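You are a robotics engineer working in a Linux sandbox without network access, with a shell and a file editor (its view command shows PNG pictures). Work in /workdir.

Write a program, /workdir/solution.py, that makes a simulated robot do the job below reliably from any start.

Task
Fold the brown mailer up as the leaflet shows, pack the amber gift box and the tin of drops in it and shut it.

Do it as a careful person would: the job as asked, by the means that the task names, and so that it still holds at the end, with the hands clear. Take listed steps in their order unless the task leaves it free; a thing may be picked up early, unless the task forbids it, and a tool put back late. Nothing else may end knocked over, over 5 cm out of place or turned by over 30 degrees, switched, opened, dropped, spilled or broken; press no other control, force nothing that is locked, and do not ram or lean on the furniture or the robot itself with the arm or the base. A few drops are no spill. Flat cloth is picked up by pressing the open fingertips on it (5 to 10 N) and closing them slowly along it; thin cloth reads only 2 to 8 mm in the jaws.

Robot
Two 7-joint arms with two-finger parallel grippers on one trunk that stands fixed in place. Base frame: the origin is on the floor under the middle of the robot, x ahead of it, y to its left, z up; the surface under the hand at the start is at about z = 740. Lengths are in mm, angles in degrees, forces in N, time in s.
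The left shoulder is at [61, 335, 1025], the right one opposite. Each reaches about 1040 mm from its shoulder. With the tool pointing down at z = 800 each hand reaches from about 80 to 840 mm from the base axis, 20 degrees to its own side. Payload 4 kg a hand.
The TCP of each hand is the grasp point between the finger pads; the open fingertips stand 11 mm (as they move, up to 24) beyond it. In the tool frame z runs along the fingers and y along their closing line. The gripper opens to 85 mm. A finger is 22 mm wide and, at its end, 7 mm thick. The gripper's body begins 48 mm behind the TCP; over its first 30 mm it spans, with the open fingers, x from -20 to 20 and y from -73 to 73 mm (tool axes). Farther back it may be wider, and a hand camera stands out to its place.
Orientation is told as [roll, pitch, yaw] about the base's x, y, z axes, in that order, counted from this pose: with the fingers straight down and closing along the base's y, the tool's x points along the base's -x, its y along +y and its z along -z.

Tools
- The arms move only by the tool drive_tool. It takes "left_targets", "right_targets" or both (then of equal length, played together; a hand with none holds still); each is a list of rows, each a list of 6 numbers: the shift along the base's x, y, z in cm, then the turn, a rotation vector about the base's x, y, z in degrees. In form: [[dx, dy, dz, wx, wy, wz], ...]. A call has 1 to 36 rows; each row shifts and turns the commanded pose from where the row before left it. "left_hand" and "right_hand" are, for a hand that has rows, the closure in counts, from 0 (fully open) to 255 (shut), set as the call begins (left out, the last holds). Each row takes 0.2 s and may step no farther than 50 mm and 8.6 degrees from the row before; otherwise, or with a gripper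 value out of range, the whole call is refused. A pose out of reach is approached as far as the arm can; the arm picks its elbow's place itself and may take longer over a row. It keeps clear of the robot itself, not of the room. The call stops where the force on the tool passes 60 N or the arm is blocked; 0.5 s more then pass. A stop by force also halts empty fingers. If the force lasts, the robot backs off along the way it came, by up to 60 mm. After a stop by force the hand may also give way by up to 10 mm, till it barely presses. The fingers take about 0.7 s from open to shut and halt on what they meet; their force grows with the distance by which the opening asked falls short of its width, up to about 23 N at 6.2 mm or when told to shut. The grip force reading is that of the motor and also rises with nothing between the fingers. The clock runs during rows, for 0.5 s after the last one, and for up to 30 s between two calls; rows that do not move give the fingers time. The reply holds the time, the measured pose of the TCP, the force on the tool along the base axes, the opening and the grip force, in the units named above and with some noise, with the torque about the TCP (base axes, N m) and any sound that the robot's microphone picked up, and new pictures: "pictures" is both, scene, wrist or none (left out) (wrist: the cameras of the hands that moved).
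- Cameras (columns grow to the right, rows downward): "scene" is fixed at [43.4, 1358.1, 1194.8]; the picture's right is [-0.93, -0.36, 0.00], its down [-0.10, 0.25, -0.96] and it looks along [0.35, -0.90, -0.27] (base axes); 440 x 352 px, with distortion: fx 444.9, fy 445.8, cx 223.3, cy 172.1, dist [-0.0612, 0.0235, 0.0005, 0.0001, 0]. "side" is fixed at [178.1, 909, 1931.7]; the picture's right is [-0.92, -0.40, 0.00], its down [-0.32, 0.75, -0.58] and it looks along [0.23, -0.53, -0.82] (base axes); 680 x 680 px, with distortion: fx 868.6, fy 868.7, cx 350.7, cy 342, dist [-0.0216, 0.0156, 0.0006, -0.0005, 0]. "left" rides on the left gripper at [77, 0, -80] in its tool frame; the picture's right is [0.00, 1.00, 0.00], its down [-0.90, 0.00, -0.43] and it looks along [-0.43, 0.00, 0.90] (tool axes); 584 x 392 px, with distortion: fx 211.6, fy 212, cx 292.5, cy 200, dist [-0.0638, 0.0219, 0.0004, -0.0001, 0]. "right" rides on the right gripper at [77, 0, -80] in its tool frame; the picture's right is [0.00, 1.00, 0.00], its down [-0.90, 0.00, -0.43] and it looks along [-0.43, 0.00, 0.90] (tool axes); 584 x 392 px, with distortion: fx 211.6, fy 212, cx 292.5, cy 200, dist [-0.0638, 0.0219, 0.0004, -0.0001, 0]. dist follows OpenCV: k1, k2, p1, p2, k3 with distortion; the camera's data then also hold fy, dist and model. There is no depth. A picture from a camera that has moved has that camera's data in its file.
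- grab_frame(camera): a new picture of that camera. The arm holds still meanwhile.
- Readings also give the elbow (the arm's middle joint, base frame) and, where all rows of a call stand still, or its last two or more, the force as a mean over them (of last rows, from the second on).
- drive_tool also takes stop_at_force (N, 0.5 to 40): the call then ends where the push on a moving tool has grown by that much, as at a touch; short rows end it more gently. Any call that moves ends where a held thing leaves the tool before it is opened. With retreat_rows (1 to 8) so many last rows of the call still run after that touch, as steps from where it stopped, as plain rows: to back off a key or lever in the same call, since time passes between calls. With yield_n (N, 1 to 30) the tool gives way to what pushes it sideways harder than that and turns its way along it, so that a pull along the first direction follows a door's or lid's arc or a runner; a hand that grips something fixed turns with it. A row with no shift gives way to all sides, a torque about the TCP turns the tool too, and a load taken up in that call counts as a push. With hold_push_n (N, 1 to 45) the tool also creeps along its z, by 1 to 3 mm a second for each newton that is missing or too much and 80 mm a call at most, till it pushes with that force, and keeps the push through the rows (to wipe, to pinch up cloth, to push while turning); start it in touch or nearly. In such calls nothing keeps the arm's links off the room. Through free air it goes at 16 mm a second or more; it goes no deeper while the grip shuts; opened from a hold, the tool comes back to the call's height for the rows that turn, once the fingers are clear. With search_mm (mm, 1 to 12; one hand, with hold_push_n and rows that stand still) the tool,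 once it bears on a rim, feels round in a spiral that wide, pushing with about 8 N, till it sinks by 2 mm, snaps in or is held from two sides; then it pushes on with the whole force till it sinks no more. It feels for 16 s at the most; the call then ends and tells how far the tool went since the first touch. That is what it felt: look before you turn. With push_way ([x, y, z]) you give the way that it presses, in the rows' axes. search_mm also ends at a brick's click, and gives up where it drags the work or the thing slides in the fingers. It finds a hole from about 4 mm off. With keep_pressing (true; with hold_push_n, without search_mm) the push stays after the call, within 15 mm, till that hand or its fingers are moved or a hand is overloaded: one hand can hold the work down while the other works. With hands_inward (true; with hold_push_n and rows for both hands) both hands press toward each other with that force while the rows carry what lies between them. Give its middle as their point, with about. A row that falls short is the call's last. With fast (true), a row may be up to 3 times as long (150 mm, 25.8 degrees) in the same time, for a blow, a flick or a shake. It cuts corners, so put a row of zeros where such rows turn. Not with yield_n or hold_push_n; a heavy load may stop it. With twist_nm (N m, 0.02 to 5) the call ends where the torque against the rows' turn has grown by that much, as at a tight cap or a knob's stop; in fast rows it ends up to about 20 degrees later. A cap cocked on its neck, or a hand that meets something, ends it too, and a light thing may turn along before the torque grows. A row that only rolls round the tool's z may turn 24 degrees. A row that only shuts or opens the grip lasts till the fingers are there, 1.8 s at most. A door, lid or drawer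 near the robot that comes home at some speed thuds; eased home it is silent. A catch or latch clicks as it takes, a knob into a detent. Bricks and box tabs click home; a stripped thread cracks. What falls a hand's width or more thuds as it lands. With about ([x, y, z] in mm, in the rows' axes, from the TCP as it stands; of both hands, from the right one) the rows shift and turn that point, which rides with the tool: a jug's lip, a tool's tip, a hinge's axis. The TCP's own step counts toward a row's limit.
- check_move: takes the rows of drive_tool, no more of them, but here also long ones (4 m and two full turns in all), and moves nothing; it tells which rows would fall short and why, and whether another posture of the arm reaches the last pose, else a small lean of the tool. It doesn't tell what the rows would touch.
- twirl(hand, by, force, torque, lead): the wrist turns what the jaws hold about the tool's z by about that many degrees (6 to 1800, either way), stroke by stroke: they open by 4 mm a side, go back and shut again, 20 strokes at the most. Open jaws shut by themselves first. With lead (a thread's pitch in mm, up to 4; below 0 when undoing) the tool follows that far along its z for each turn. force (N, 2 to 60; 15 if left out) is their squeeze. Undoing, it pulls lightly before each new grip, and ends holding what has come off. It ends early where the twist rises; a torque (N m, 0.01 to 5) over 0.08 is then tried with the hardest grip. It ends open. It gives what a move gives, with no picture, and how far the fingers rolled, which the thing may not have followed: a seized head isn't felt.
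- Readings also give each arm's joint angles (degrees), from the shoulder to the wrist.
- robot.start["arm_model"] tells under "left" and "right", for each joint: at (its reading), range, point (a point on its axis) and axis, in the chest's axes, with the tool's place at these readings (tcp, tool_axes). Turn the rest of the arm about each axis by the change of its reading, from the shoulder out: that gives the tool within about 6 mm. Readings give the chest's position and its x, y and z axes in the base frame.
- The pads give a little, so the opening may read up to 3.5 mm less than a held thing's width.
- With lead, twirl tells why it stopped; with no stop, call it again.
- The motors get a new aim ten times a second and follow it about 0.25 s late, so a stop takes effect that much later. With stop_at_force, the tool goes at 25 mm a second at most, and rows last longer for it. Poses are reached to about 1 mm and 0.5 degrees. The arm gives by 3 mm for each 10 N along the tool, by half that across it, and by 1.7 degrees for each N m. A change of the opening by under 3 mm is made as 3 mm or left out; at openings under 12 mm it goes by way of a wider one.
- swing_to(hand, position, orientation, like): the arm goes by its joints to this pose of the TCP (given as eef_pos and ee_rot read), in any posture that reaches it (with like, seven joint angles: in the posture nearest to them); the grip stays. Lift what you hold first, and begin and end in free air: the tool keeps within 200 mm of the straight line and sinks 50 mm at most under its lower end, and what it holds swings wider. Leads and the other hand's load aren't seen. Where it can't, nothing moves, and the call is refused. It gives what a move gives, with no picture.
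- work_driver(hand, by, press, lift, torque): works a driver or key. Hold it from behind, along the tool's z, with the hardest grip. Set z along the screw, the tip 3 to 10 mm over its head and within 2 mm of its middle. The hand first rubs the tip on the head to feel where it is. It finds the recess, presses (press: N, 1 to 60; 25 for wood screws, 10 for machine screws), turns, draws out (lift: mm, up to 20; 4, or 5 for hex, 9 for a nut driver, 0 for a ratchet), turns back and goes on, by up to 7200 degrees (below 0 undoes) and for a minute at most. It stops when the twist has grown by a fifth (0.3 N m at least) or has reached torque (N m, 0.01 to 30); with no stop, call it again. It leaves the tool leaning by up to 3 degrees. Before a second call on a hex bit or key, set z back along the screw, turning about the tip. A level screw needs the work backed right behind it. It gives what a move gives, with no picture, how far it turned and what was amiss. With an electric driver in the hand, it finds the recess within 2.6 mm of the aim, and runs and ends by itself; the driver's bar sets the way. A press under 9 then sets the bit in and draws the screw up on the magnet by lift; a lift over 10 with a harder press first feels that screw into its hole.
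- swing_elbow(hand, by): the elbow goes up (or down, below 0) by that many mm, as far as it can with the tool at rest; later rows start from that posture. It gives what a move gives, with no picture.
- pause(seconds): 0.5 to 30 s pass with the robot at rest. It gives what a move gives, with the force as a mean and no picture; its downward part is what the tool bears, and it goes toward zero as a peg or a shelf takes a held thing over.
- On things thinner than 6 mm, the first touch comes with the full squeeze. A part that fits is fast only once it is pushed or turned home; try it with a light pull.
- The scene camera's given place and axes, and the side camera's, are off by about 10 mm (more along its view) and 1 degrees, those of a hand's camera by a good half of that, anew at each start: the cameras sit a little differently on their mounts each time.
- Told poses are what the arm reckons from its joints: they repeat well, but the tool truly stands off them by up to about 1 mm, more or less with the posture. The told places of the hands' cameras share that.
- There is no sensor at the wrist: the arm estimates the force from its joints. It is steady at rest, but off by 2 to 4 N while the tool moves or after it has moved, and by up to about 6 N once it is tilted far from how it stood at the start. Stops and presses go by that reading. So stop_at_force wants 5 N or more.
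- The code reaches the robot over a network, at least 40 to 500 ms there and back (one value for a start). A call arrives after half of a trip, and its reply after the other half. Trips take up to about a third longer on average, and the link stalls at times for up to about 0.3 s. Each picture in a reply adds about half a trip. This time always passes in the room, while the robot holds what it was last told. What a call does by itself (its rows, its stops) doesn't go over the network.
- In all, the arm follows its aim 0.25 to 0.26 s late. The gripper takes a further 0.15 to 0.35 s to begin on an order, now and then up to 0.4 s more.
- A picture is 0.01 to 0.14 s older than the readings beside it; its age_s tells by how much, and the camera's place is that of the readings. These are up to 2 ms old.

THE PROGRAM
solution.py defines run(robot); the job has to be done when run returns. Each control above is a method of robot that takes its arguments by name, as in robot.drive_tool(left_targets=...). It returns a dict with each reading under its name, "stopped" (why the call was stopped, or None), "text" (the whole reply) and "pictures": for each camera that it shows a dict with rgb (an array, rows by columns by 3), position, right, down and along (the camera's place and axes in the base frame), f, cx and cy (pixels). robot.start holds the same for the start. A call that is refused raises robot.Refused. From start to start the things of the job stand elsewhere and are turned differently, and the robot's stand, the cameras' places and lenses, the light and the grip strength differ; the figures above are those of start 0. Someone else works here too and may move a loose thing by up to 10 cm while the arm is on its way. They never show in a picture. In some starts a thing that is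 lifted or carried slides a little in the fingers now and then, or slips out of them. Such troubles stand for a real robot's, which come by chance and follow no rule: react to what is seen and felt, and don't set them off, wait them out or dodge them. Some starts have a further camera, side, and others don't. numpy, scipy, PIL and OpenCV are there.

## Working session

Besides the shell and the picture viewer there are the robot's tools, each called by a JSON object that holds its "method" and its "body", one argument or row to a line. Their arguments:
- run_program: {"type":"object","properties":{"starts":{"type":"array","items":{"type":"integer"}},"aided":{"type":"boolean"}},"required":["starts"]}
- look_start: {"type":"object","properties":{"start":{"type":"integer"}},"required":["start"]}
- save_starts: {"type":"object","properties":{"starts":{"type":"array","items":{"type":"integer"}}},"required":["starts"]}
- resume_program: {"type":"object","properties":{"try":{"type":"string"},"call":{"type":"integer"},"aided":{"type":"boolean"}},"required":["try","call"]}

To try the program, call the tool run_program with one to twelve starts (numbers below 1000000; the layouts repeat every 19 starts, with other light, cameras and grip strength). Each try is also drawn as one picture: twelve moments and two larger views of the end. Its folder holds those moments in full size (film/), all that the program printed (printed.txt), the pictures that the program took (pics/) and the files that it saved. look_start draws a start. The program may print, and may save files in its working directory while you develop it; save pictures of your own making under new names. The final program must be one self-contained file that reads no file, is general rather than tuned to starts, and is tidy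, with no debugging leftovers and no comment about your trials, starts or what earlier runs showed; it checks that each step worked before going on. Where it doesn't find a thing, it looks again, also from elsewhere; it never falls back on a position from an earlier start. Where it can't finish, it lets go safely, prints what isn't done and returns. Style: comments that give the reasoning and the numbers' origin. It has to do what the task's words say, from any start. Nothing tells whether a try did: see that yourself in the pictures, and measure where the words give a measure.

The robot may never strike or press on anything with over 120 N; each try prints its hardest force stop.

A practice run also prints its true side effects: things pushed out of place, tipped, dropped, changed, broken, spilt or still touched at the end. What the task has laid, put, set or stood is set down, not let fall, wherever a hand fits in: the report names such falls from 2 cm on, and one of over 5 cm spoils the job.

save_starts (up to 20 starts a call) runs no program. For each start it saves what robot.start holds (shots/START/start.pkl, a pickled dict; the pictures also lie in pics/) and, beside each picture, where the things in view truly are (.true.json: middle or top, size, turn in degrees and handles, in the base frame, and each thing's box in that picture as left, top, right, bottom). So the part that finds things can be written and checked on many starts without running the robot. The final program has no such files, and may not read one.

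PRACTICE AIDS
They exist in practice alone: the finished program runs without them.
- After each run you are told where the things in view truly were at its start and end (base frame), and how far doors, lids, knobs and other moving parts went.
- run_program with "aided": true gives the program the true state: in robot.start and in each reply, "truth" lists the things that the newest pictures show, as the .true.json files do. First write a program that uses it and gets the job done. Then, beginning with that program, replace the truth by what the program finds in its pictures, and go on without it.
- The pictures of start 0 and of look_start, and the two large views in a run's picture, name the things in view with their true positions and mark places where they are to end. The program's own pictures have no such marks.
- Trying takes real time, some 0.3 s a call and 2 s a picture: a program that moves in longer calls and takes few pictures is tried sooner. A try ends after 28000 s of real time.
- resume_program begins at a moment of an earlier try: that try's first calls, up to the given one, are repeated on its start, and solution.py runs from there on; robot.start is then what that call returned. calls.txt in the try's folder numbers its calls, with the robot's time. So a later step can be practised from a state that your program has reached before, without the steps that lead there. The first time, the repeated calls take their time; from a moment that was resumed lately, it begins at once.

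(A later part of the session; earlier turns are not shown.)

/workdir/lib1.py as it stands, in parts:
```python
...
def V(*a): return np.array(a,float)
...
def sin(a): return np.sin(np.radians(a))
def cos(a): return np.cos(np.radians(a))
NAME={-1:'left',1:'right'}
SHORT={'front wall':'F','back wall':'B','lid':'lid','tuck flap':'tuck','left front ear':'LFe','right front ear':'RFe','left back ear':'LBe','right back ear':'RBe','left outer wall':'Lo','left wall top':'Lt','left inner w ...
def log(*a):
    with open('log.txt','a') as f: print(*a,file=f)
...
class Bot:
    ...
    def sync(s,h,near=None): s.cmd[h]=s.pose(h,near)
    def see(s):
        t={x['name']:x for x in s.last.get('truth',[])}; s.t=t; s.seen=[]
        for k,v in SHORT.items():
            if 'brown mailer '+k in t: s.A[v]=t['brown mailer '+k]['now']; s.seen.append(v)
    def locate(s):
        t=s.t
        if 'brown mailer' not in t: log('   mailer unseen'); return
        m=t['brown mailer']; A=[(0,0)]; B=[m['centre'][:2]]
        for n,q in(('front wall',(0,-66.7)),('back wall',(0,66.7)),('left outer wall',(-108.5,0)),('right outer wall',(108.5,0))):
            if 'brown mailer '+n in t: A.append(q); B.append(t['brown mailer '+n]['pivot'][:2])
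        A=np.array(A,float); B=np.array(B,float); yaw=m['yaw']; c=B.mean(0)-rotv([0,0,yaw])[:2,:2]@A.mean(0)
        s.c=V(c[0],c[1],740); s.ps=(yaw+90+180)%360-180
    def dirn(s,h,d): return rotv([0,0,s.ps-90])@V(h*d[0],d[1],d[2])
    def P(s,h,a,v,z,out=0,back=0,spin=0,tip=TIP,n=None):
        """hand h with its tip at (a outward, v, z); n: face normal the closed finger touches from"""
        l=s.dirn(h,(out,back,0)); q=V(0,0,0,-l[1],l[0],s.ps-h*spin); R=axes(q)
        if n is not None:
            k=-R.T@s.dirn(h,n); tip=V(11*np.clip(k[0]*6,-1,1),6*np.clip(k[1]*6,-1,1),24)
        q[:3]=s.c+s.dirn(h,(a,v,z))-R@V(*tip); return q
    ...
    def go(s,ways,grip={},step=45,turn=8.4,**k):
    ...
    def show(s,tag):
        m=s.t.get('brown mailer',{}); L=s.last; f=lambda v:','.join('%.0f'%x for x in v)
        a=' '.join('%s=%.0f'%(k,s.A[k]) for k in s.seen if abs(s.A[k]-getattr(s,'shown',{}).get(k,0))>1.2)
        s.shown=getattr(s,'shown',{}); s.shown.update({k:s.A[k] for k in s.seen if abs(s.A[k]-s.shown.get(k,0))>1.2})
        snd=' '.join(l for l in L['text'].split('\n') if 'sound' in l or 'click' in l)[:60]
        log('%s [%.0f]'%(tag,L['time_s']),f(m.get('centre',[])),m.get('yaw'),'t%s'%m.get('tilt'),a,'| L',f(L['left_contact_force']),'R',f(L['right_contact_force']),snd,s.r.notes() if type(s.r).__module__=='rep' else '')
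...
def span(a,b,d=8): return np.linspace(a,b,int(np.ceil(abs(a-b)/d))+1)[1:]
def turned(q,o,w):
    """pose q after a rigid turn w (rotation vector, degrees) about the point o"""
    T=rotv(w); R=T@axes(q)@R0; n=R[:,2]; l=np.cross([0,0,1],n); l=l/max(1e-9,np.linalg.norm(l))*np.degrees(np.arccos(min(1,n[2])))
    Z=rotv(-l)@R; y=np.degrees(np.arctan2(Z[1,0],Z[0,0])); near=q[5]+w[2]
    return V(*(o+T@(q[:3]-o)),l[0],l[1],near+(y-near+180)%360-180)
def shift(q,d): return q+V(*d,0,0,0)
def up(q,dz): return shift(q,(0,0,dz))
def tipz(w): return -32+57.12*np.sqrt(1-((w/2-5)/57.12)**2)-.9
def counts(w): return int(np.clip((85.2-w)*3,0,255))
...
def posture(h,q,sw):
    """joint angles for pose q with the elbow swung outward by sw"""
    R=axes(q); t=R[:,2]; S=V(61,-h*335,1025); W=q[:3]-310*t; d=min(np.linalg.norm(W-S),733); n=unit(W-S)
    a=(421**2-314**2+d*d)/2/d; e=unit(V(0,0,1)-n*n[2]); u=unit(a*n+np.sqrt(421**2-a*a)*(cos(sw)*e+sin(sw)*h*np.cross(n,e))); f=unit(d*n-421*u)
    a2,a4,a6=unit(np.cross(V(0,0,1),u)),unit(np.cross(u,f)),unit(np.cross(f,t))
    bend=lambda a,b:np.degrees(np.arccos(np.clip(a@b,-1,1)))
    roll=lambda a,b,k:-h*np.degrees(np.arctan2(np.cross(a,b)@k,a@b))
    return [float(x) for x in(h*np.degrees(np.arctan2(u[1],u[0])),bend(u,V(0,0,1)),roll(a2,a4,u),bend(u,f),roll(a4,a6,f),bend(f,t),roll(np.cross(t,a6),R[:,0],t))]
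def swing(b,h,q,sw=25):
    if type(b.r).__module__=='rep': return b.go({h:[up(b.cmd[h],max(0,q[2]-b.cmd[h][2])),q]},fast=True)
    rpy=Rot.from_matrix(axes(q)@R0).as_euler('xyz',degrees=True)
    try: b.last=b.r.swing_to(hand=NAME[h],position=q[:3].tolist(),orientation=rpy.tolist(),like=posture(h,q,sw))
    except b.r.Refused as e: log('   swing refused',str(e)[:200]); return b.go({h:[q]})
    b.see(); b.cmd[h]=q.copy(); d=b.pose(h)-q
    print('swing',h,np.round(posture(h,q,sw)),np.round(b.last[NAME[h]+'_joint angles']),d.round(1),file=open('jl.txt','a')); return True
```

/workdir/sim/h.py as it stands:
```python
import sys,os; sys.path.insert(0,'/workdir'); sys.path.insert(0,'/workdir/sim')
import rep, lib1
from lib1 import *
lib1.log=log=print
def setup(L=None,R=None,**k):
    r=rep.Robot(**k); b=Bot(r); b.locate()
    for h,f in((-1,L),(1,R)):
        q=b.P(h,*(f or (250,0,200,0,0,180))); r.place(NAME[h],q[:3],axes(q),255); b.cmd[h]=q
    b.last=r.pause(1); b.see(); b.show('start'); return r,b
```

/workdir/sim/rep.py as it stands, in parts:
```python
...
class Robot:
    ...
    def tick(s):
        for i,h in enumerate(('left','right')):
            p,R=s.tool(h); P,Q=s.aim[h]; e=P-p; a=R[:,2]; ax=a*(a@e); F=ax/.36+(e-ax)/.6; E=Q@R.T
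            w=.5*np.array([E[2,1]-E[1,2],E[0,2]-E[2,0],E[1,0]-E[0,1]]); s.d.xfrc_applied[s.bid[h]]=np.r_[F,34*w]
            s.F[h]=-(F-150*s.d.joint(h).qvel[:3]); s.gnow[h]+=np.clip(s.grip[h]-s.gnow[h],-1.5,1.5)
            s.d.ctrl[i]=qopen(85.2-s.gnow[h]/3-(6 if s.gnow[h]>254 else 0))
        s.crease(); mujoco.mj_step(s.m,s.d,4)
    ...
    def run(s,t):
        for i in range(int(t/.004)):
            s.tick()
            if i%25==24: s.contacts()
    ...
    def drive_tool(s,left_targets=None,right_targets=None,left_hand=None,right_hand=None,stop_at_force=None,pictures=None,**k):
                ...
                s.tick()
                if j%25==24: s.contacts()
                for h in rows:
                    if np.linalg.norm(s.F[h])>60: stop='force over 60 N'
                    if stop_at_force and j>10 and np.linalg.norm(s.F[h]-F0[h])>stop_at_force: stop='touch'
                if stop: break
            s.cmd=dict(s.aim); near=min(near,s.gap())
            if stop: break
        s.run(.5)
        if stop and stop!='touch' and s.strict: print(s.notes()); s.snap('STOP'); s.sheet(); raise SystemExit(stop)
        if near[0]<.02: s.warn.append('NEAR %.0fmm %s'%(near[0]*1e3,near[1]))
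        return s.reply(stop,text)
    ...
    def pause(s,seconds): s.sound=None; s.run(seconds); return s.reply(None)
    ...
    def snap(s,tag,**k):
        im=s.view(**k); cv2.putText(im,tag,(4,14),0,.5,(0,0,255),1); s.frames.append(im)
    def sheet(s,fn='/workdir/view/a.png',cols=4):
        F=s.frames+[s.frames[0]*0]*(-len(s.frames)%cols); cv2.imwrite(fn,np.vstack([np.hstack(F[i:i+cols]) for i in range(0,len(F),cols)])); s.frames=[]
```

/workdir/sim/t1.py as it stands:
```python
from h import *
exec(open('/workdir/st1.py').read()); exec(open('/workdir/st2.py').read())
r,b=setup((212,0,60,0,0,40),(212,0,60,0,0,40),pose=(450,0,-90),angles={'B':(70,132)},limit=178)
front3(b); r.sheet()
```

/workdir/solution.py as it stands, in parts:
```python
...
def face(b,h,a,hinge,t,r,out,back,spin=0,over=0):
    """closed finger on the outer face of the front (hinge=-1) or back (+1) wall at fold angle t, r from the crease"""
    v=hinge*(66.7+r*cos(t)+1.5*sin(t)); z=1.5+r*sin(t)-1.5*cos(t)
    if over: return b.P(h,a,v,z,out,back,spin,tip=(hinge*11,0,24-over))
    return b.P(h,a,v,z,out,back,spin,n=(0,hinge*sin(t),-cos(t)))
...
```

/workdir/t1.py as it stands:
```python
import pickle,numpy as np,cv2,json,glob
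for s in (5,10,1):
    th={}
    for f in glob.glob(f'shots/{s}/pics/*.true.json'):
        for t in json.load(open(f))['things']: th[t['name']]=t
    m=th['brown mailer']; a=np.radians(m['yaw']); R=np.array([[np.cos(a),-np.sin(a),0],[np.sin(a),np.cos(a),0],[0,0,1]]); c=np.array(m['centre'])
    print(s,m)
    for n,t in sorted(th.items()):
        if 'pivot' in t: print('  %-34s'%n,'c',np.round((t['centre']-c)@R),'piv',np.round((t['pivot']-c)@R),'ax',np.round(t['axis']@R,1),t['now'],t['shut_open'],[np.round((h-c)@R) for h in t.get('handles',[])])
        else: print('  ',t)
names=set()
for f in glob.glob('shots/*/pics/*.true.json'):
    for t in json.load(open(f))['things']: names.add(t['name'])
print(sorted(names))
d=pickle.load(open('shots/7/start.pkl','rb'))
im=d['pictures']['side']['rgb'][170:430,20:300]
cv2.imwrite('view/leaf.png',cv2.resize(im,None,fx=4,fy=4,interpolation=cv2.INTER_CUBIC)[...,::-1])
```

```bash
cd /workdir && ./lg; grep swing runs/020*/jl.txt
```

```text
== /workdir/runs/020_start5
seesaw [76] 497,-1,763 -87.0 t18 B=64 lid=6 LBe=-6 RBe=-5 | L -2,-1,-0 R -1,1,-2  
under [78] 497,-1,763 -87.0 t18  | L -2,-2,-1 R -1,1,-1  
rest [80] 495,-1,754 -88.0 t10  | L -2,-1,-1 R -1,2,-1  
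held [83] 504,0,741 -91.0 t0 F=13 RBe=-8 | L -4,-0,-3 R 0,-0,16  
F90 [85] 510,0,741 -93.0 t0 F=67 | L -7,-1,0 R 3,1,15  
F135 [87] 510,0,741 -93.0 t0 F=103 | L -4,-1,3 R 3,0,15  
F146 [89] 557,-5,743 -98.0 t1 F=55 B=67 | L -1,-1,0 R 1,1,-1  
F156 [90] 562,-6,742 -99.0 t0  | L -1,-1,0 R 2,1,-1  
F95 [92] 562,-6,741 -99.0 t0 F=50 | L -0,-1,-0 R 1,1,-1  
F rest [93] 562,-6,741 -99.0 t0  | L -1,-0,-1 R 1,1,-2  
pause [102] 562,-6,741 -99.0 t0  | L -1,-0,-0 R 1,1,-2  
out [104] 562,-6,741 -99.0 t0  | L -0,-1,1 R -1,1,-1  
   FAR left hand out of reach, approached as far as the arm can: row 7 (row 7: joint 7 at its end (1 is at the shoulder); short by 24.0 mm and 2.0 degrees)
   FAR left hand out of reach, approached as far as the arm can: row 1 (row 1: joint 7 at its end (1 is at the shoulder); short by 31.0 mm and 3.0 degrees)
B92 [109] 562,-6,742 -99.0 t0  | L -0,-1,1 R -5,-3,20  
   FAR left hand out of reach, approached as far as the arm can: row 8 (row 8: joint 4, 7 at its end (1 is at the shoulder); short by 24.0 mm and 0.0 degrees)
B rest [113] 562,-6,742 -99.0 t0 B=53 lid=4 LBe=-1 | L -1,-1,2 R -5,-3,20  
   FAR left hand out of reach, approached as far as the arm can: row 1 (row 1: joint 4, 7 at its end (1 is at the shoulder); short by 33.0 mm and 0.0 degrees)
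B120 [116] 562,-6,742 -99.0 t0  | L -1,-1,2 R -5,-3,20  
   FAR left hand out of reach, approached as far as the arm can: row 12 (row 12: joint 4, 7 at its end (1 is at the shoulder); short by 23.0 mm and 0.0 degrees)
B rest [120] 562,-6,742 -99.0 t0  | L -0,-1,2 R -5,-3,20  
end [124] 561,-6,742 -99.0 t0 LBe=-5 | L 0,-0,0 R -0,1,-4  
real 296.8422155380249 sim 123.6
swing -1 [ 23.  41. -68. 132.  84.  67.  31.] [ 24.  41. -64. 131.  86.  65.  31.] [-0.2 -0.3 -0.   0.  -0.2  0.2]
```

```bash
cd /workdir && python3 - <<'E'
s=open('sim/rep.py').read()
s=s.replace("        s.run(.5)\n        if stop and stop!='touch'","""        if k.get('hold_push_n'):
            for h in rows:
                w=np.array(k['push_way'],float) if 'push_way' in k else s.aim[h][1][:,2]
                for j in range(400):
                    e=k['hold_push_n']+s.F[h]@w; s.aim[h]=(s.aim[h][0]+w*np.clip(e*2,-30,30)*.004,s.aim[h][1]); s.tick()
            s.cmd=dict(s.aim)
        s.run(.5)
        if stop and stop!='touch'""")
s=s.replace("F=ax/.36+(e-ax)/.6","F=ax/.45+(e-ax)/.7")
open('sim/rep.py','w').write(s)
E
cat > st2.py <<'E'
def press(b,g,a,v,out=15,back=0,spin=0,z=3,force=35,high=80,also={}):
    H=lambda dz:b.P(g,a,v,z+dz,out,back,spin,n=(0,0,1))
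    b.go({g:[H(high),H(14)],**also},{g:255}); b.go({g:[H(-8)]},step=11)
    b.go({g:[b.cmd[g]]*6},hold_push_n=force,push_way=[0,0,-1],keep_pressing=True)
def lift(b,g,dz=80):
    b.go({g:[up(b.cmd[g],dz)]}); b.sync(g)
def face(b,h,a,hinge,t,r,out,back,spin=0,over=0):
    """closed finger on the outer face of the front (hinge=-1) or back (+1) wall at fold angle t, r from the crease"""
    v=hinge*(66.7+r*cos(t)+1.5*sin(t)); z=1.5+r*sin(t)-1.5*cos(t)
    if over: return b.P(h,a,v,z,out,back,spin,tip=(hinge*11,0,24-over))
    return b.P(h,a,v,z,out,back,spin,n=(0,hinge*sin(t),-cos(t)))
def front3(b,top=156):
    h,g=-1,1; b.locate()
    def K(t): return b.P(g,20,66.7+175*cos(t)-1.5*sin(t),1.5+175*sin(t)+1.5*cos(t),15,min(-10,75-t-15),0,tip=(-11,0,24))
    def E(t):
        back=np.interp(t,[32,80],[-33,-15]); out=np.interp(t,[32,80],[8,20])
        return face(b,h,28,-1,t,68.6,out,back,over=np.interp(t,[32,60,100],[27,20,14])) if t<=100 else face(b,h,28,-1,t,54,out,back)
    u=E(32); fw=b.dirn(h,(0,-1,0)); pre=shift(u,30*fw)
    b.go({g:[b.P(g,230,-10,200,10,0,0),K(104)],h:[up(b.cmd[h],100),b.P(h,100,-90,150,0,-10,0)]},fast=True)
    swing(b,h,up(pre,90),40)
    b.go({g:[K(t) for t in span(104,48)]}); b.show('seesaw'); b.snap('seesaw',az=110)
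    b.go({h:[pre,u]}); b.show('under'); b.snap('under',az=110)
    b.go({g:[K(t) for t in span(48,92)]}); b.show('rest')
    press(b,g,-15,15,25,3); b.show('held'); b.snap('held',az=110); b.locate()
    for t0,t in((32,90),(90,135),(135,146),(146,top),(top,95)):
        b.go({h:[E(x) for x in span(t0,t)]}); b.show('F%d'%t)
        if t==top: b.snap('F140',az=110)
    b.go({h:[E(x) for x in span(95,68,15)]+[up(shift(E(68),15*fw),70)]}); b.show('F rest'); lift(b,g)
def repush(b,top):
    h=-1
    def L(t,a=92): return face(b,h,a,1,t,160,45,10,10)
    b.go({h:[L(52,200),L(52)]+[L(x) for x in span(52,top)]}); b.show('B%d'%top)
    b.go({h:[L(x) for x in span(top,60)]+[L(58,200)]}); b.show('B rest')
E
(cd sim; python3 t1.py)
```

```text
start [1] 450,0,741 -90.0 t0 B=68 | L -0,0,-0 R 0,0,-0  
seesaw [6] 452,-0,759 -89.9 t15 B=63 | L 0,-0,-0 R -0,0,0  R:padm~lid:0
under [7] 452,-0,760 -90.0 t16  | L -0,0,0 R -0,0,0  R:padm~lid:0 F~L:knucklem:1
rest [9] 452,-0,760 -90.1 t16 B=66 | L -0,0,0 R -0,0,-0  F~L:knucklem:0
held [15] 453,-1,741 -90.6 t0 F=27 B=68 | L -3,0,-1 R 1,-1,35  F~L:knucklem:0 F~L:knucklep:3 L:padp~table:6 F~L:followm:1 F~L:followp:5 F~L:padm:6
F90 [17] 454,-0,741 -90.7 t0 F=90 | L -6,-0,-2 R 1,-0,35  F~L:padm:6 F~L:padp:6 !! NEAR 17mm L:couplerm/R:cam x1
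F135 [19] 454,-0,741 -90.7 t0 F=130 LFe=-2 RFe=-2 | L -7,1,5 R 1,-0,35  F~L:padp:9 LFe~base:20 RFe~base:20 LFe~Lo:10 RFe~Ro:10 !! NEAR 10mm L:couplerm/R:cam x1
F146 [20] 455,-0,741 -90.7 t0 F=135 LFe=-6 RFe=-6 | L -12,1,14 R 2,-0,35  LFe~base:87 RFe~base:87 LFe~Lo:31 RFe~Ro:31 !! NEAR 0mm L:couplerm/R:cam x1
F156 [21] 455,-0,741 -90.7 t0 F=141 LFe=-12 RFe=-12 | L -15,1,22 R 2,-0,35  LFe~base:132 RFe~base:132 LFe~Lo:50 RFe~Ro:50 !! NEAR 6mm L:couplerm/R:cam x1
F95 [23] 456,-0,741 -90.7 t0 F=97 LFe=-1 RFe=-1 | L -2,-0,0 R 1,-0,35  LFe~base:120 RFe~base:120 LFe~Lo:41 RFe~Ro:41 !! NEAR 0mm L:driverm/R:cam x1
F rest [24] 456,-0,741 -90.7 t0 F=76 | L 0,-0,0 R 1,-0,35  F~L:padp:1 F~L:padm:0 !! NEAR 17mm L:couplerm/R:cam x1
```

View /workdir/view/a.png

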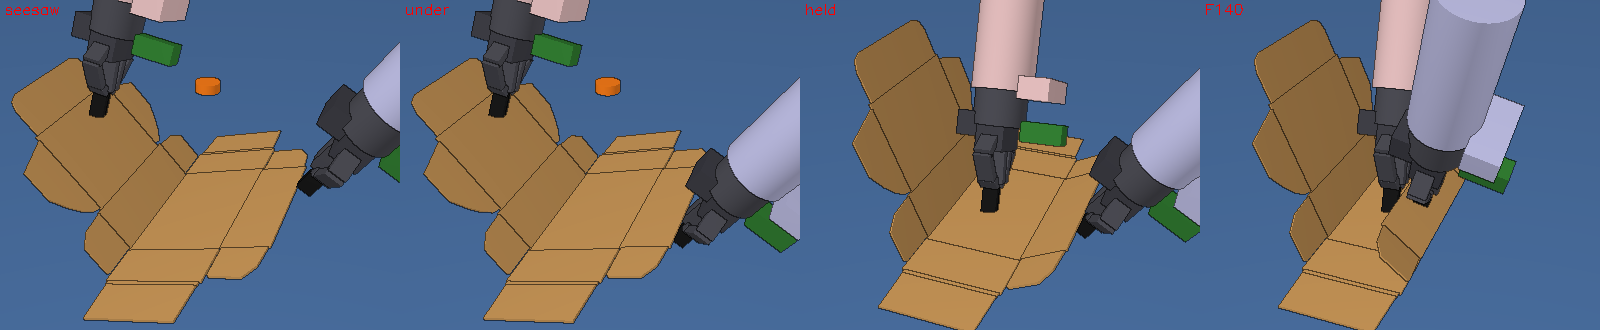

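```bash
cd /workdir && python3 - <<'E'
s=open('st2.py').read()
s=s.replace("out=np.interp(t,[32,80],[8,20])","out=np.interp(t,[32,80],[8,20]); a=np.interp(t,[32,90],[28,42])").replace("face(b,h,28,","face(b,h,a,").replace("[27,20,14]","[22,19,14]").replace("press(b,g,-15,15","press(b,g,-8,15")
s+='''
def ear2(b,h,e,top=172,W=72):
    """e=-1 front ear, +1 back ear"""
    w=V(0,e*cos(W),sin(W)); n=V(0,-e*sin(W),cos(W)); o=V(105.5,e*66.7,1.5); U=V(1,0,0)
    def E(t,l=46):
        r=np.interp(t,[90,150],[24,17])
        m=sin(t)*U-cos(t)*n; p=o+r*w+l*(cos(t)*U+sin(t)*n)+1.5*m
        out,back=(np.interp(t,[0,90,170],[15,28,15]),np.interp(t,[0,120],[-15,3])) if e<0 else (np.interp(t,[60,150],[52,40]),np.interp(t,[0,130],[12,-10]))
        return b.P(h,*p,out,back,0,n=m)
    s=E(-28); side=b.dirn(h,(1,0,0))
    b.go({h:[shift(up(s,50),50*side),s]})
    b.go({h:[E(x) for x in span(-28,90,20)]}); b.show('ear90')
    b.go({h:[E(x) for x in span(90,top,15)]}); b.show('ear%d'%top); b.snap('ear',az=140 if h<0 else 220)
    b.go({h:[E(x) for x in span(top,60,25)]+[shift(up(E(60),50),60*side)]}); b.show('ear rest')
def ears2(b,h):
    g=-h
    b.go({h:[up(b.cmd[h],60),b.P(h,240,0,130,30,0,0)],g:[up(b.cmd[g],60),b.P(g,100,-10,130,15,0,0)]},fast=True); b.locate()
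    press(b,g,35,-5,15,0,force=30)
    for e in(1,-1): ear2(b,h,e)
    lift(b,g)
'''
open('st2.py','w').write(s)
E
cat > sim/t1.py <<'E'
from h import *
exec(open('/workdir/st1.py').read()); exec(open('/workdir/st2.py').read())
r,b=setup((212,0,60,0,0,40),(212,0,60,0,0,40),pose=(450,0,-90),angles={'B':(70,132),'F':(76,141)},limit=178)
ears2(b,-1); r.sheet()
for xc in (430,500):
  b.c[0]=xc
  for spin in (90,270):
    for sw in (0,20,40,60): print(xc,spin,sw,np.round(posture(1,b.P(1,60,-75,38,8,-15,spin),sw)),np.round(posture(1,b.P(1,60,-60,80,8,10,spin),sw))[3:])
E
(cd sim; python3 t1.py)
```

```text
start [1] 450,0,741 -90.0 t0 F=76 B=68 | L -0,0,-0 R 0,0,-0  
ear90 [11] 450,0,741 -90.0 t0 B=77 LBe=90 | L 1,2,-0 R -0,-1,30  L:padm~LBe:3 !! IK l sw70(1) j4=84 j5=24 j6=56 j7=167 x11
ear172 [13] 450,0,741 -90.0 t0 B=60 LBe=168 | L -2,1,0 R 0,-1,30  L:padm~LBe:3 L:padp~LBe:3 !! IK l sw70(2) j4=121 j5=95 j6=29 j7=93 x6
ear rest [15] 450,0,741 -90.0 t0 B=68 LBe=92 | L -0,-0,0 R 0,-0,30  L:padp~LBe:2 L:padm~LBe:2 !! IK l sw70(2) j4=112 j5=47 j6=29 j7=144 x7
ear90 [19] 450,0,741 -90.1 t0 F=82 LFe=89 | L -1,2,-0 R 0,-0,30  L:padm~LFe:3 !! IK l sw20(0) j4=148 j5=144 j6=25 j7=6 x6
ear172 [20] 450,-0,741 -90.0 t0 F=70 LFe=171 | L 2,1,0 R 0,-0,30  L:padm~LFe:3
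ear rest [22] 450,-0,741 -90.0 t0 F=77 LFe=94 | L 0,0,-0 R -0,-0,30  L:padm~LFe:2
430 90 0 [ 48.  29.  -0. 131.  58.   7. -15.] [106. -17.  47.  70.]
430 90 20 [ 21.  34. -37. 131.  83.  26. -38.] [106.   9.  46.  45.]
430 90 40 [  6.  45. -62. 131.  88.  46. -41.] [106.  33.  52.  23.]
430 90 60 [ -1.  59. -79. 131.  90.  66. -42.] [106.  50.  64.   7.]
430 270 0 [ 48.  29.  -0. 131.  58.   7. 165.] [ 106.  -17.   47. -110.]
430 270 20 [ 21.  34. -37. 131.  83.  26. 142.] [ 106.    9.   46. -135.]
430 270 40 [  6.  45. -62. 131.  88.  46. 139.] [ 106.   33.   52. -157.]
430 270 60 [ -1.  59. -79. 131.  90.  66. 138.] [ 106.   50.   64. -173.]
500 90 0 [ 40.  32.   0. 122.  21.   9.  30.] [ 94. -15.  54.  72.]
500 90 20 [ 15.  37. -34. 122.  71.  25. -17.] [94.  9. 53. 51.]
500 90 40 [  0.  47. -59. 122.  83.  44. -24.] [94. 31. 59. 32.]
500 90 60 [ -6.  61. -77. 122.  89.  63. -26.] [94. 48. 70. 18.]
500 270 0 [  40.   32.    0.  122.   21.    9. -150.] [  94.  -15.   54. -108.]
500 270 20 [ 15.  37. -34. 122.  71.  25. 163.] [  94.    9.   53. -129.]
500 270 40 [  0.  47. -59. 122.  83.  44. 156.] [  94.   31.   59. -148.]
500 270 60 [ -6.  61. -77. 122.  89.  63. 154.] [  94.   48.   70. -162.]
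```

View /workdir/view/a.png

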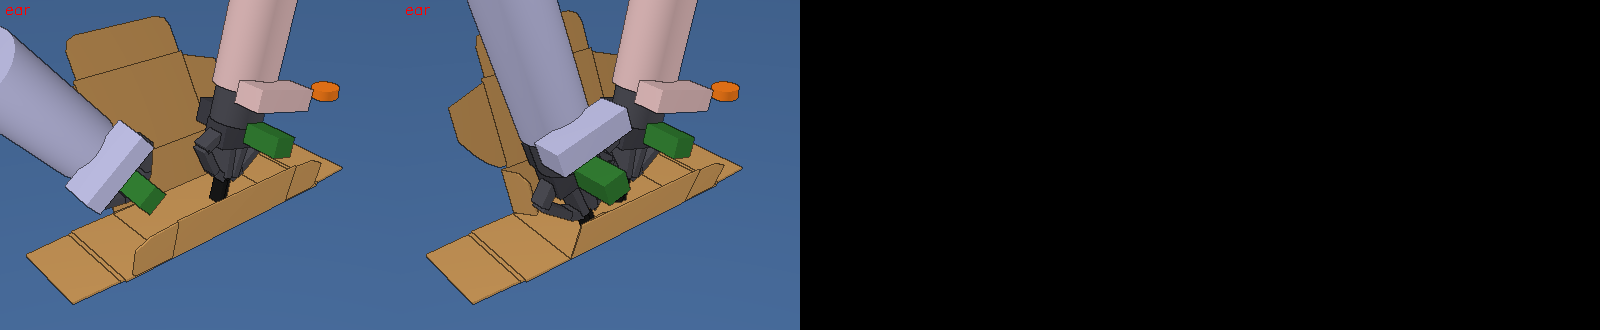

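```bash
cd /workdir && python3 - <<'E'
s=open('st2.py').read()
s=s.replace("np.interp(t,[0,120],[-15,3])","np.interp(t,[0,120],[0,3])").replace("return b.P(h,*p,out,back,0,n=m)","return b.P(h,*p,out,back,0 if e<0 else 20,n=m)")
s+='''
def pinch2(b,g,a=72,deep=32,f=74,out=6):
    """hand g takes the front wall from above"""
    U=b.dirn(1,(1,0,0)); fo=b.c+b.dirn(1,(0,-66.7,1.5)); bo=b.c+b.dirn(1,(0,66.7,0))
    def G(th,r,t=0): return turned(turned(b.P(g,a,-66.7,1.5+r,out,0,90),fo,U*(90-th)),bo,-U*t)
    b.go({g:[G(f,130)]},{g:counts(45)},fast=True); swing(b,g,G(f,130),35)
    b.go({g:[G(f,78),G(f,68-deep)]},step=25)
    b.go({g:[b.cmd[g]]*3},{g:255}); b.show('pinched %.1f'%b.last[NAME[g]+'_grip_width']); return lambda t,F=f:G(F,68-deep,t)
def side2(b,h,F=76):
    g=-h; away=b.dirn(h,(1,0,0))
    b.go({h:[up(b.cmd[h],60),b.P(h,290,-40,130,30,0,10)],g:[up(b.cmd[g],60),b.P(g,120,-80,160,6,0,45)]},fast=True); b.locate()
    G=pinch2(b,g,f=F)
    b.go({g:[G(6),G(12),G(18)]}); b.show('tilt')
    def E(t,over=14):
        out=max(0,45-t*.5); r=139.5; v=-42+max(0,t-40)*.7
        return b.P(h,108.5+r*cos(t)+1.5*sin(t),v,1.5+r*sin(t)-1.5*cos(t),out,0,0,tip=(0,h*7,24-over))
    u=E(9.5)
    b.go({h:[up(shift(u,35*away),50),shift(u,35*away),u]},{h:255}); b.show('under'); b.snap('under',az=180+h*50)
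    b.go({g:[G(12),G(6),up(G(0),-8)]}); b.show('down')
    for t0,t in((10,35),(35,60),(60,88)): b.go({h:[E(x) for x in span(t0,t)]}); b.show('O%d'%t)
    b.go({g:[up(G(0,f),-5) for f in span(F,90)]}); b.show('upright')
    def S(a,z,w=46,out=0,v=-8): return b.P(h,a,v,z,out,0,0,tip=(0,h*w/2,tipz(w)))
    b.go({h:[S(118,116)]}); b.go({h:[b.cmd[h]]*3},{h:counts(46)}); b.show('I0')
    for t,a,z in ((25,99,112),(50,83,103),(75,72,85),(90,65,70),(110,65,54),(125,65,42)):
        b.go({h:[S(a,z)]},step=15,pictures='both' if t==90 else 'none'); b.show('I%d'%t)
    b.snap('I125',az=180+h*50)
    for w,z in((30,35),(18,33),(9.6,33)):
        b.go({h:[S(110.5-w,z,w)]*4},{h:counts(w) if w>10 else 255},pictures='both' if w<10 else 'none'); b.show('w%d %.1f'%(w,b.last[NAME[h]+'_grip_width']))
    b.go({h:[b.cmd[h]]*3,g:[b.cmd[g]]*3},{h:counts(25),g:counts(25)}); b.show('open')
    b.go({h:[up(b.cmd[h],100)],g:[up(b.cmd[g],100)]},pictures='both'); b.show('free'); b.snap('free',az=220,el=35,dist=600)
'''
open('st2.py','w').write(s)
E
cat > sim/t1.py <<'E'
from h import *
exec(open('/workdir/st1.py').read()); exec(open('/workdir/st2.py').read())
e=(88,160)
r,b=setup((212,0,60,0,0,40),(212,0,60,0,0,40),pose=(480,0,-90),angles={'B':(78,148),'F':(76,141),'LFe':e,'RFe':e,'LBe':e,'RBe':e},limit=178)
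side2(b,-1); side2(b,1,86); r.sheet(cols=3)
E
(cd sim; python3 t1.py | cut -c1-220)
```

```text
start [1] 480,0,741 -90.0 t0 F=77 B=79 LFe=88 RFe=88 LBe=88 RBe=88 | L -0,0,-0 R 0,0,-0  
pinched 2.8 [7] 480,0,741 -90.0 t0  | L -0,0,0 R 0,0,-0  
tilt [8] 483,-0,762 -90.0 t18 B=76 | L 0,0,0 R -0,-0,-0  
under [10] 484,-0,762 -90.0 t18  | L -0,-0,0 R -0,-0,-0   !! IK l sw70(2) j4=114 j5=48 j6=45 j7=155 x4
down [11] 482,-0,741 -90.2 t0 F=75 B=80 Lo=6 Lt=3 Li=3 | L -0,1,-1 R 1,-0,14  L:padm~Li:3
O35 [12] 481,-1,741 -90.3 t0 Lo=29 Lt=5 Li=5 | L -0,3,-0 R 0,-1,11  L:padm~Li:3
O60 [14] 481,-2,741 -90.7 t0 Lo=55 | L -1,2,-0 R -0,-1,9  L:padm~Li:2
O88 [15] 480,-2,741 -90.5 t0 Lo=84 Lt=3 Li=3 | L -1,1,-0 R 1,-1,7  L:padm~Li:3
upright [16] 480,-1,742 -90.1 t0 F=90 LFe=90 | L 0,1,0 R -1,-1,-0  L:padm~Li:1
I0 [18] 480,-2,742 -90.1 t0 Lo=86 | L 0,2,0 R -0,-1,-0  L:padm~Li:2
I25 [19] 480,-4,741 -90.2 t0 LBe=91 Lo=90 Lt=8 Li=7 | L 1,4,2 R -0,-4,-0  L:padm~Li:5 LFe~Lo:5 LBe~Lo:0
I50 [20] 480,-4,741 -90.2 t0 Lt=33 | L -0,4,3 R -0,-4,-0  LFe~Lo:6 LBe~Lo:0 L:padm~Li:7 LBe~Lt:0
I75 [20] 480,-3,741 -90.1 t0 LBe=93 Lt=64 | L -0,2,4 R -0,-2,-0  LFe~Lo:4 L:padm~Li:5 LBe~Lt:1
I90 [21] 480,-3,742 -90.1 t0 B=83 Lt=85 | L -0,2,4 R 0,-2,-0  LFe~Lo:5 LBe~Lt:2 L:padm~Li:5
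I110 [22] 480,-3,741 -90.1 t0 B=85 LBe=90 Lt=104 | L -0,1,6 R -0,-2,-0  LFe~Lo:4 LBe~Lt:10 L:padm~Li:5 LBe~Lo:2 LBe~Li:1 LFe~Lt:6
I125 [23] 480,-2,741 -90.1 t0 Li=21 | L 0,-1,6 R -0,-1,-0  LFe~Lo:5 LFe~Lt:15 LBe~Lo:4 LBe~Lt:14 L:padm~Li:7
w30 31.1 [24] 480,-0,741 -89.9 t0 Li=43 | L -0,-2,4 R -0,1,-0  LFe~Lo:5 LFe~Lt:10 LBe~Lo:3 LBe~Lt:9 L:padp~Lo:12 L:padm~Li:6
w18 19.3 [26] 480,-1,741 -89.9 t0 Lt=102 Li=62 | L -0,-2,4 R -0,1,-0  LFe~Lo:4 LFe~Lt:5 LBe~Lo:2 LBe~Lt:4 L:padp~Lo:12 L:padm~Li:6
w9 9.1 [27] 480,-1,742 -89.9 t0 B=83 Lt=90 Li=90 | L -0,-1,1 R 0,1,-0  sound: click LFe~Lo:1 LBe~Lo:2 L:padp~Lo:38 L:padm~Li:35 LBe~Lt:1 LFe~Li:3 LBe~Li:3
open [28] 482,-0,741 -89.3 t0 F=83 | L -0,0,-0 R 0,-0,-0  LFe~Lo:1 LBe~Lt:1 LFe~Lt:1
free [29] 482,-0,741 -89.3 t0  | L 0,-0,0 R -0,0,0  LFe~Lt:1 LBe~Lt:0
pinched 2.9 [35] 482,-0,741 -89.3 t0 F=86 | L -0,0,0 R 0,0,0  LFe~Lt:1 LBe~Lt:0 LBe~Lo:0 LFe~Lo:0
tilt [36] 485,-0,762 -89.3 t18  | L -0,0,0 R -0,-0,0  LFe~Lo:0 LBe~Lt:1 LBe~Lo:0
under [38] 485,-0,762 -89.3 t18  | L -0,0,0 R 0,0,0  LBe~Lt:1 LFe~Lo:0 !! IK r sw70(2) j4=113 j5=-44 j6=48 j7=-156 x5
down [39] 483,0,741 -89.1 t0 Ro=6 Rt=3 Ri=3 | L 1,0,14 R -0,-1,-1  LBe~Lt:1 LFe~Lo:0 LBe~Lo:0
O35 [40] 482,1,741 -89.0 t0 Ro=29 Rt=5 Ri=5 | L -1,1,11 R -0,-3,-0  LFe~Lo:0 LBe~Lt:0 LBe~Lo:0
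O60 [42] 482,2,741 -88.7 t0 Ro=55 | L -1,1,8 R -0,-2,0  LBe~Lo:0 LBe~Lt:0 LFe~Lo:0
O88 [43] 482,2,741 -88.9 t0 RFe=89 Ro=83 Rt=3 Ri=3 | L -0,2,6 R -0,-1,0  LFe~Lo:1 LBe~Lt:1 LBe~Lo:0
upright [44] 482,1,742 -89.2 t0 F=90 | L -1,1,-0 R 0,-1,0  LBe~Lt:1 LFe~Lo:0 LBe~Lo:0
I0 [46] 482,1,742 -89.2 t0 RBe=89 Ro=86 | L -0,1,-0 R 0,-2,0  LFe~Lo:0 LBe~Lt:0 LBe~Lo:0
I25 [46] 482,4,741 -89.0 t0 RBe=91 Ro=90 Rt=8 Ri=7 | L -0,4,-1 R 0,-4,2  LBe~Lt:0 LFe~Lo:1 RFe~Ro:5 RBe~Ro:1
I50 [47] 482,4,741 -89.0 t0 Rt=33 | L -0,4,-1 R 0,-4,3  RFe~Ro:6 LBe~Lt:0 RBe~Ro:1 LFe~Lo:1
I75 [48] 482,3,741 -89.1 t0 Rt=64 | L 0,2,-1 R -0,-2,4  RFe~Ro:4 LBe~Lt:0 RBe~Ro:0 LFe~Lo:1
I90 [49] 482,3,741 -89.1 t0 Rt=85 | L -0,2,-1 R -0,-2,4  RFe~Ro:5 LBe~Lt:1 RBe~Ro:1 LFe~Lo:0 LBe~Lo:0
I110 [50] 482,3,741 -89.1 t0 B=85 Rt=104 Ri=8 | L -0,2,-1 R -0,-1,6  RFe~Ro:6 LBe~Lt:0 RBe~Ro:13 LFe~Lo:0 RBe~Rt:23 LBe~Lo:0 RFe~Rt:5
I125 [51] 482,3,741 -89.2 t0 Ri=21 | L 0,1,-0 R -0,1,6  RFe~Ro:3 RFe~Rt:15 LBe~Lo:0 RBe~Ro:4 RBe~Rt:18 LFe~Lo:0
w30 31.0 [52] 482,0,741 -89.4 t0 Ri=43 | L 0,-2,-1 R -0,2,4  LFe~Lo:0 RFe~Ro:3 RFe~Rt:9 RBe~Ro:3 RBe~Rt:9 R:padm~Ro:12
w18 19.3 [53] 482,1,741 -89.3 t0 Rt=102 Ri=62 | L 0,-1,-0 R -0,2,3  RFe~Ro:2 RFe~Rt:4 LBe~Lo:0 RBe~Ro:1 RBe~Rt:6 R:padm~Ro:8 LFe~Lo:0 RFe~Ri:0 RBe~Ri:0
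w9 9.1 [55] 482,1,742 -89.4 t0 B=83 Rt=90 Ri=90 | L 0,-1,-0 R -0,1,1  sound: click LBe~Lo:0 R:padm~Ro:43 LBe~Lt:0 RBe~Rt:1 RBe~Ro:2 RFe~Ro:2 RFe~Ri:4 RBe~Ri:3 LFe~Lo:0
open [56] 484,0,741 -89.7 t0 F=83 | L 0,0,-0 R -0,-0,-0  F~L:padp:0 LFe~Lo:1 RBe~Ro:0 RBe~Rt:0 LFe~Lt:1 RFe~Rt:1 LBe~Lt:0
free [57] 485,1,741 -89.5 t0  | L 0,-0,0 R 0,0,0  LFe~Lt:0 RFe~Rt:0 LBe~Lt:0 RBe~Rt:0
```

View /workdir/view/a.png

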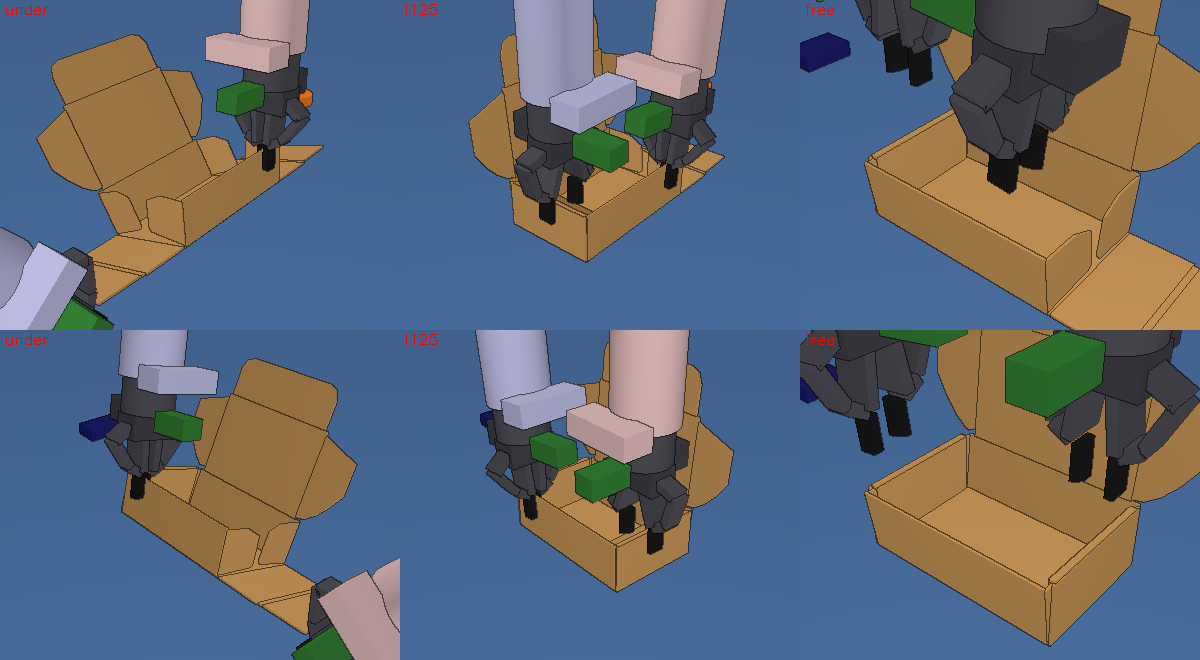

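```bash
cd /workdir && python3 - <<'E'
s=open('st2.py').read()
s=s.replace("    press(b,g,35,-5,15,0,force=30)","    swing(b,h,b.cmd[h],45); swing(b,g,b.cmd[g],25)\n    press(b,g,35,-5,15,0,force=30)")
s=s.replace("    G=pinch2(b,g,f=F)","    swing(b,h,b.cmd[h],50)\n    G=pinch2(b,g,f=F)")
s=s.replace("    b.go({h:[L(52,200),L(52)]+","    b.go({h:[up(b.cmd[h],60),b.P(h,260,30,170,30,0,10)],1:[up(b.cmd[1],40),b.P(1,60,0,120,15,0,0)]},fast=True); b.locate(); swing(b,h,b.cmd[h],50); press(b,1,35,-5,15,force=25)\n    b.go({h:[L(52,200),L(52)]+").replace("+[L(58,200)]}); b.show('B rest')","+[L(58,200),b.P(h,260,30,170,30,0,10)]}); lift(b,1); b.show('B rest')")
open('st2.py','w').write(s)
E
cat > main2.py <<'E'
def run(robot):
    t0=time.time(); b=Bot(robot)
    for k in SHORT.values(): b.A.setdefault(k,0)
    try:
        front3(b)
        b.last=robot.pause(seconds=5); b.see(); b.show('pause')
        repush(b,100)
        ears2(b,-1); ears2(b,1)
        repush(b,96)
        side2(b,-1)
    except Exception as e:
        import traceback; log(traceback.format_exc()[-600:])
    log('real',time.time()-t0,'sim',b.last['time_s'])
E
./mk st1.py st2.py < main2.py
```

```text
(no output)
```

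{"method": "resume_program", "body": {
  "try": "019_start5",
  "call": 38,
  "aided": true
}}

```text
start 5: the program ran to its end; ended at 238 s after 88 calls; force stops 0; side effects: none; picture: runs/021_start5/film.png
truly, at the start (base frame, mm): brown mailer middle [431.0, -50.0, 741.0], turned -89.0 degrees; amber gift box middle [655.0, 203.0, 751.0], turned -127.0 degrees; brown mailer inside top [435.0, -50.0, 743.0], turned -89.0 degrees; tin of drops middle [607.0, -255.0, 750.0], turned -81.0 degrees; brown mailer left inner wall middle [427.0, 167.0, 741.0], turned to 0.0 degrees (shut 90.0, open 0.0); brown mailer right back ear middle [533.0, -183.0, 741.0], turned to 0.0 degrees (shut 90.0, open 0.0); brown mailer right inner wall middle [435.0, -266.0, 741.0], turned to 0.0 degrees (shut 90.0, open 0.0); brown mailer left wall top middle [427.0, 130.0, 741.0], turned to 0.0 degrees (shut 90.0, open 0.0); brown mailer left back ear middle [527.0, 87.0, 741.0], turned to 0.0 degrees (shut 90.0, open 0.0); brown mailer right wall top middle [434.0, -230.0, 741.0], turned to 0.0 degrees (shut 90.0, open 0.0); brown mailer left outer wall middle [428.0, 93.0, 741.0], turned to 0.0 degrees (shut 90.0, open 0.0); brown mailer right lid wing middle [634.0, -168.0, 741.0], turned to 0.0 degrees (shut 90.0, open 0.0); brown mailer right outer wall middle [434.0, -192.0, 741.0], turned to 0.0 degrees (shut 90.0, open 0.0); brown mailer left lid wing middle [629.0, 77.0, 741.0], turned to 0.0 degrees (shut 90.0, open 0.0); brown mailer left front ear middle [329.0, 83.0, 741.0], turned to -0.0 degrees (shut 90.0, open 0.0); brown mailer right front ear middle [334.0, -187.0, 741.0], turned to -0.0 degrees (shut 90.0, open 0.0)
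truly, at the end (base frame, mm): brown mailer middle [501.0, -3.0, 741.0], turned -88.0 degrees; amber gift box middle [660.0, 156.0, 751.0], turned -128.0 degrees; brown mailer inside top [505.0, -3.0, 743.0], turned -88.0 degrees; tin of drops middle [607.0, -254.0, 750.0], turned -81.0 degrees; brown mailer left inner wall middle [496.0, 127.0, 824.0], turned to 61.0 degrees (shut 90.0, open 0.0); brown mailer left lid wing middle [586.0, 123.0, 873.0], turned to 1.1 degrees (shut 90.0, open 0.0); brown mailer left wall top middle [495.0, 150.0, 797.0], turned to 23.4 degrees (shut 90.0, open 0.0); brown mailer left front ear middle [452.0, 101.0, 780.0], turned to 87.5 degrees (shut 90.0, open 0.0); brown mailer right front ear middle [461.0, -111.0, 780.0], turned to 86.8 degrees (shut 90.0, open 0.0); brown mailer left back ear middle [542.0, 105.0, 780.0], turned to 87.0 degrees (shut 90.0, open 0.0); brown mailer left outer wall middle [496.0, 127.0, 768.0], turned to 50.2 degrees (shut 90.0, open 0.0); brown mailer front wall middle [427.0, -6.0, 774.0], turned to 76.2 degrees (shut 90.0, open 0.0); brown mailer lid middle [591.0, 1.0, 872.0], turned to 7.1 degrees (shut 90.0, open 0.0); brown mailer right back ear middle [551.0, -107.0, 780.0], turned to 87.1 degrees (shut 90.0, open 0.0); brown mailer right lid wing middle [597.0, -122.0, 873.0], turned to -0.2 degrees (shut 90.0, open 0.0); brown mailer tuck flap middle [603.0, 1.0, 967.0], turned to -0.9 degrees (shut 90.0, open 0.0)
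truly, parts that move: brown mailer left inner wall turns from 90 (shut) to 0 (open) degrees: 0 at the start, 0 to 105.7 on the way, 61 at the end; brown mailer right back ear turns from 90 (shut) to 0 (open) degrees: 0 at the start, -11.5 to 172 on the way, 87.1 at the end; brown mailer right inner wall turns from 90 (shut) to 0 (open) degrees: 0 at the start, 0 to 0.1 on the way, 0.1 at the end; brown mailer left wall top turns from 90 (shut) to 0 (open) degrees: 0 at the start, -0.1 to 50.7 on the way, 23.4 at the end; brown mailer left back ear turns from 90 (shut) to 0 (open) degrees: 0 at the start, -11.5 to 171 on the way, 87 at the end; brown mailer right wall top turns from 90 (shut) to 0 (open) degrees: 0 at the start, -0.1 to 0 on the way, -0.1 at the end; brown mailer left outer wall turns from 90 (shut) to 0 (open) degrees: 0 at the start, 0 to 90.4 on the way, 50.2 at the end; brown mailer right lid wing turns from 90 (shut) to 0 (open) degrees: 0 at the start, -0.2 to 0 on the way, -0.2 at the end
```

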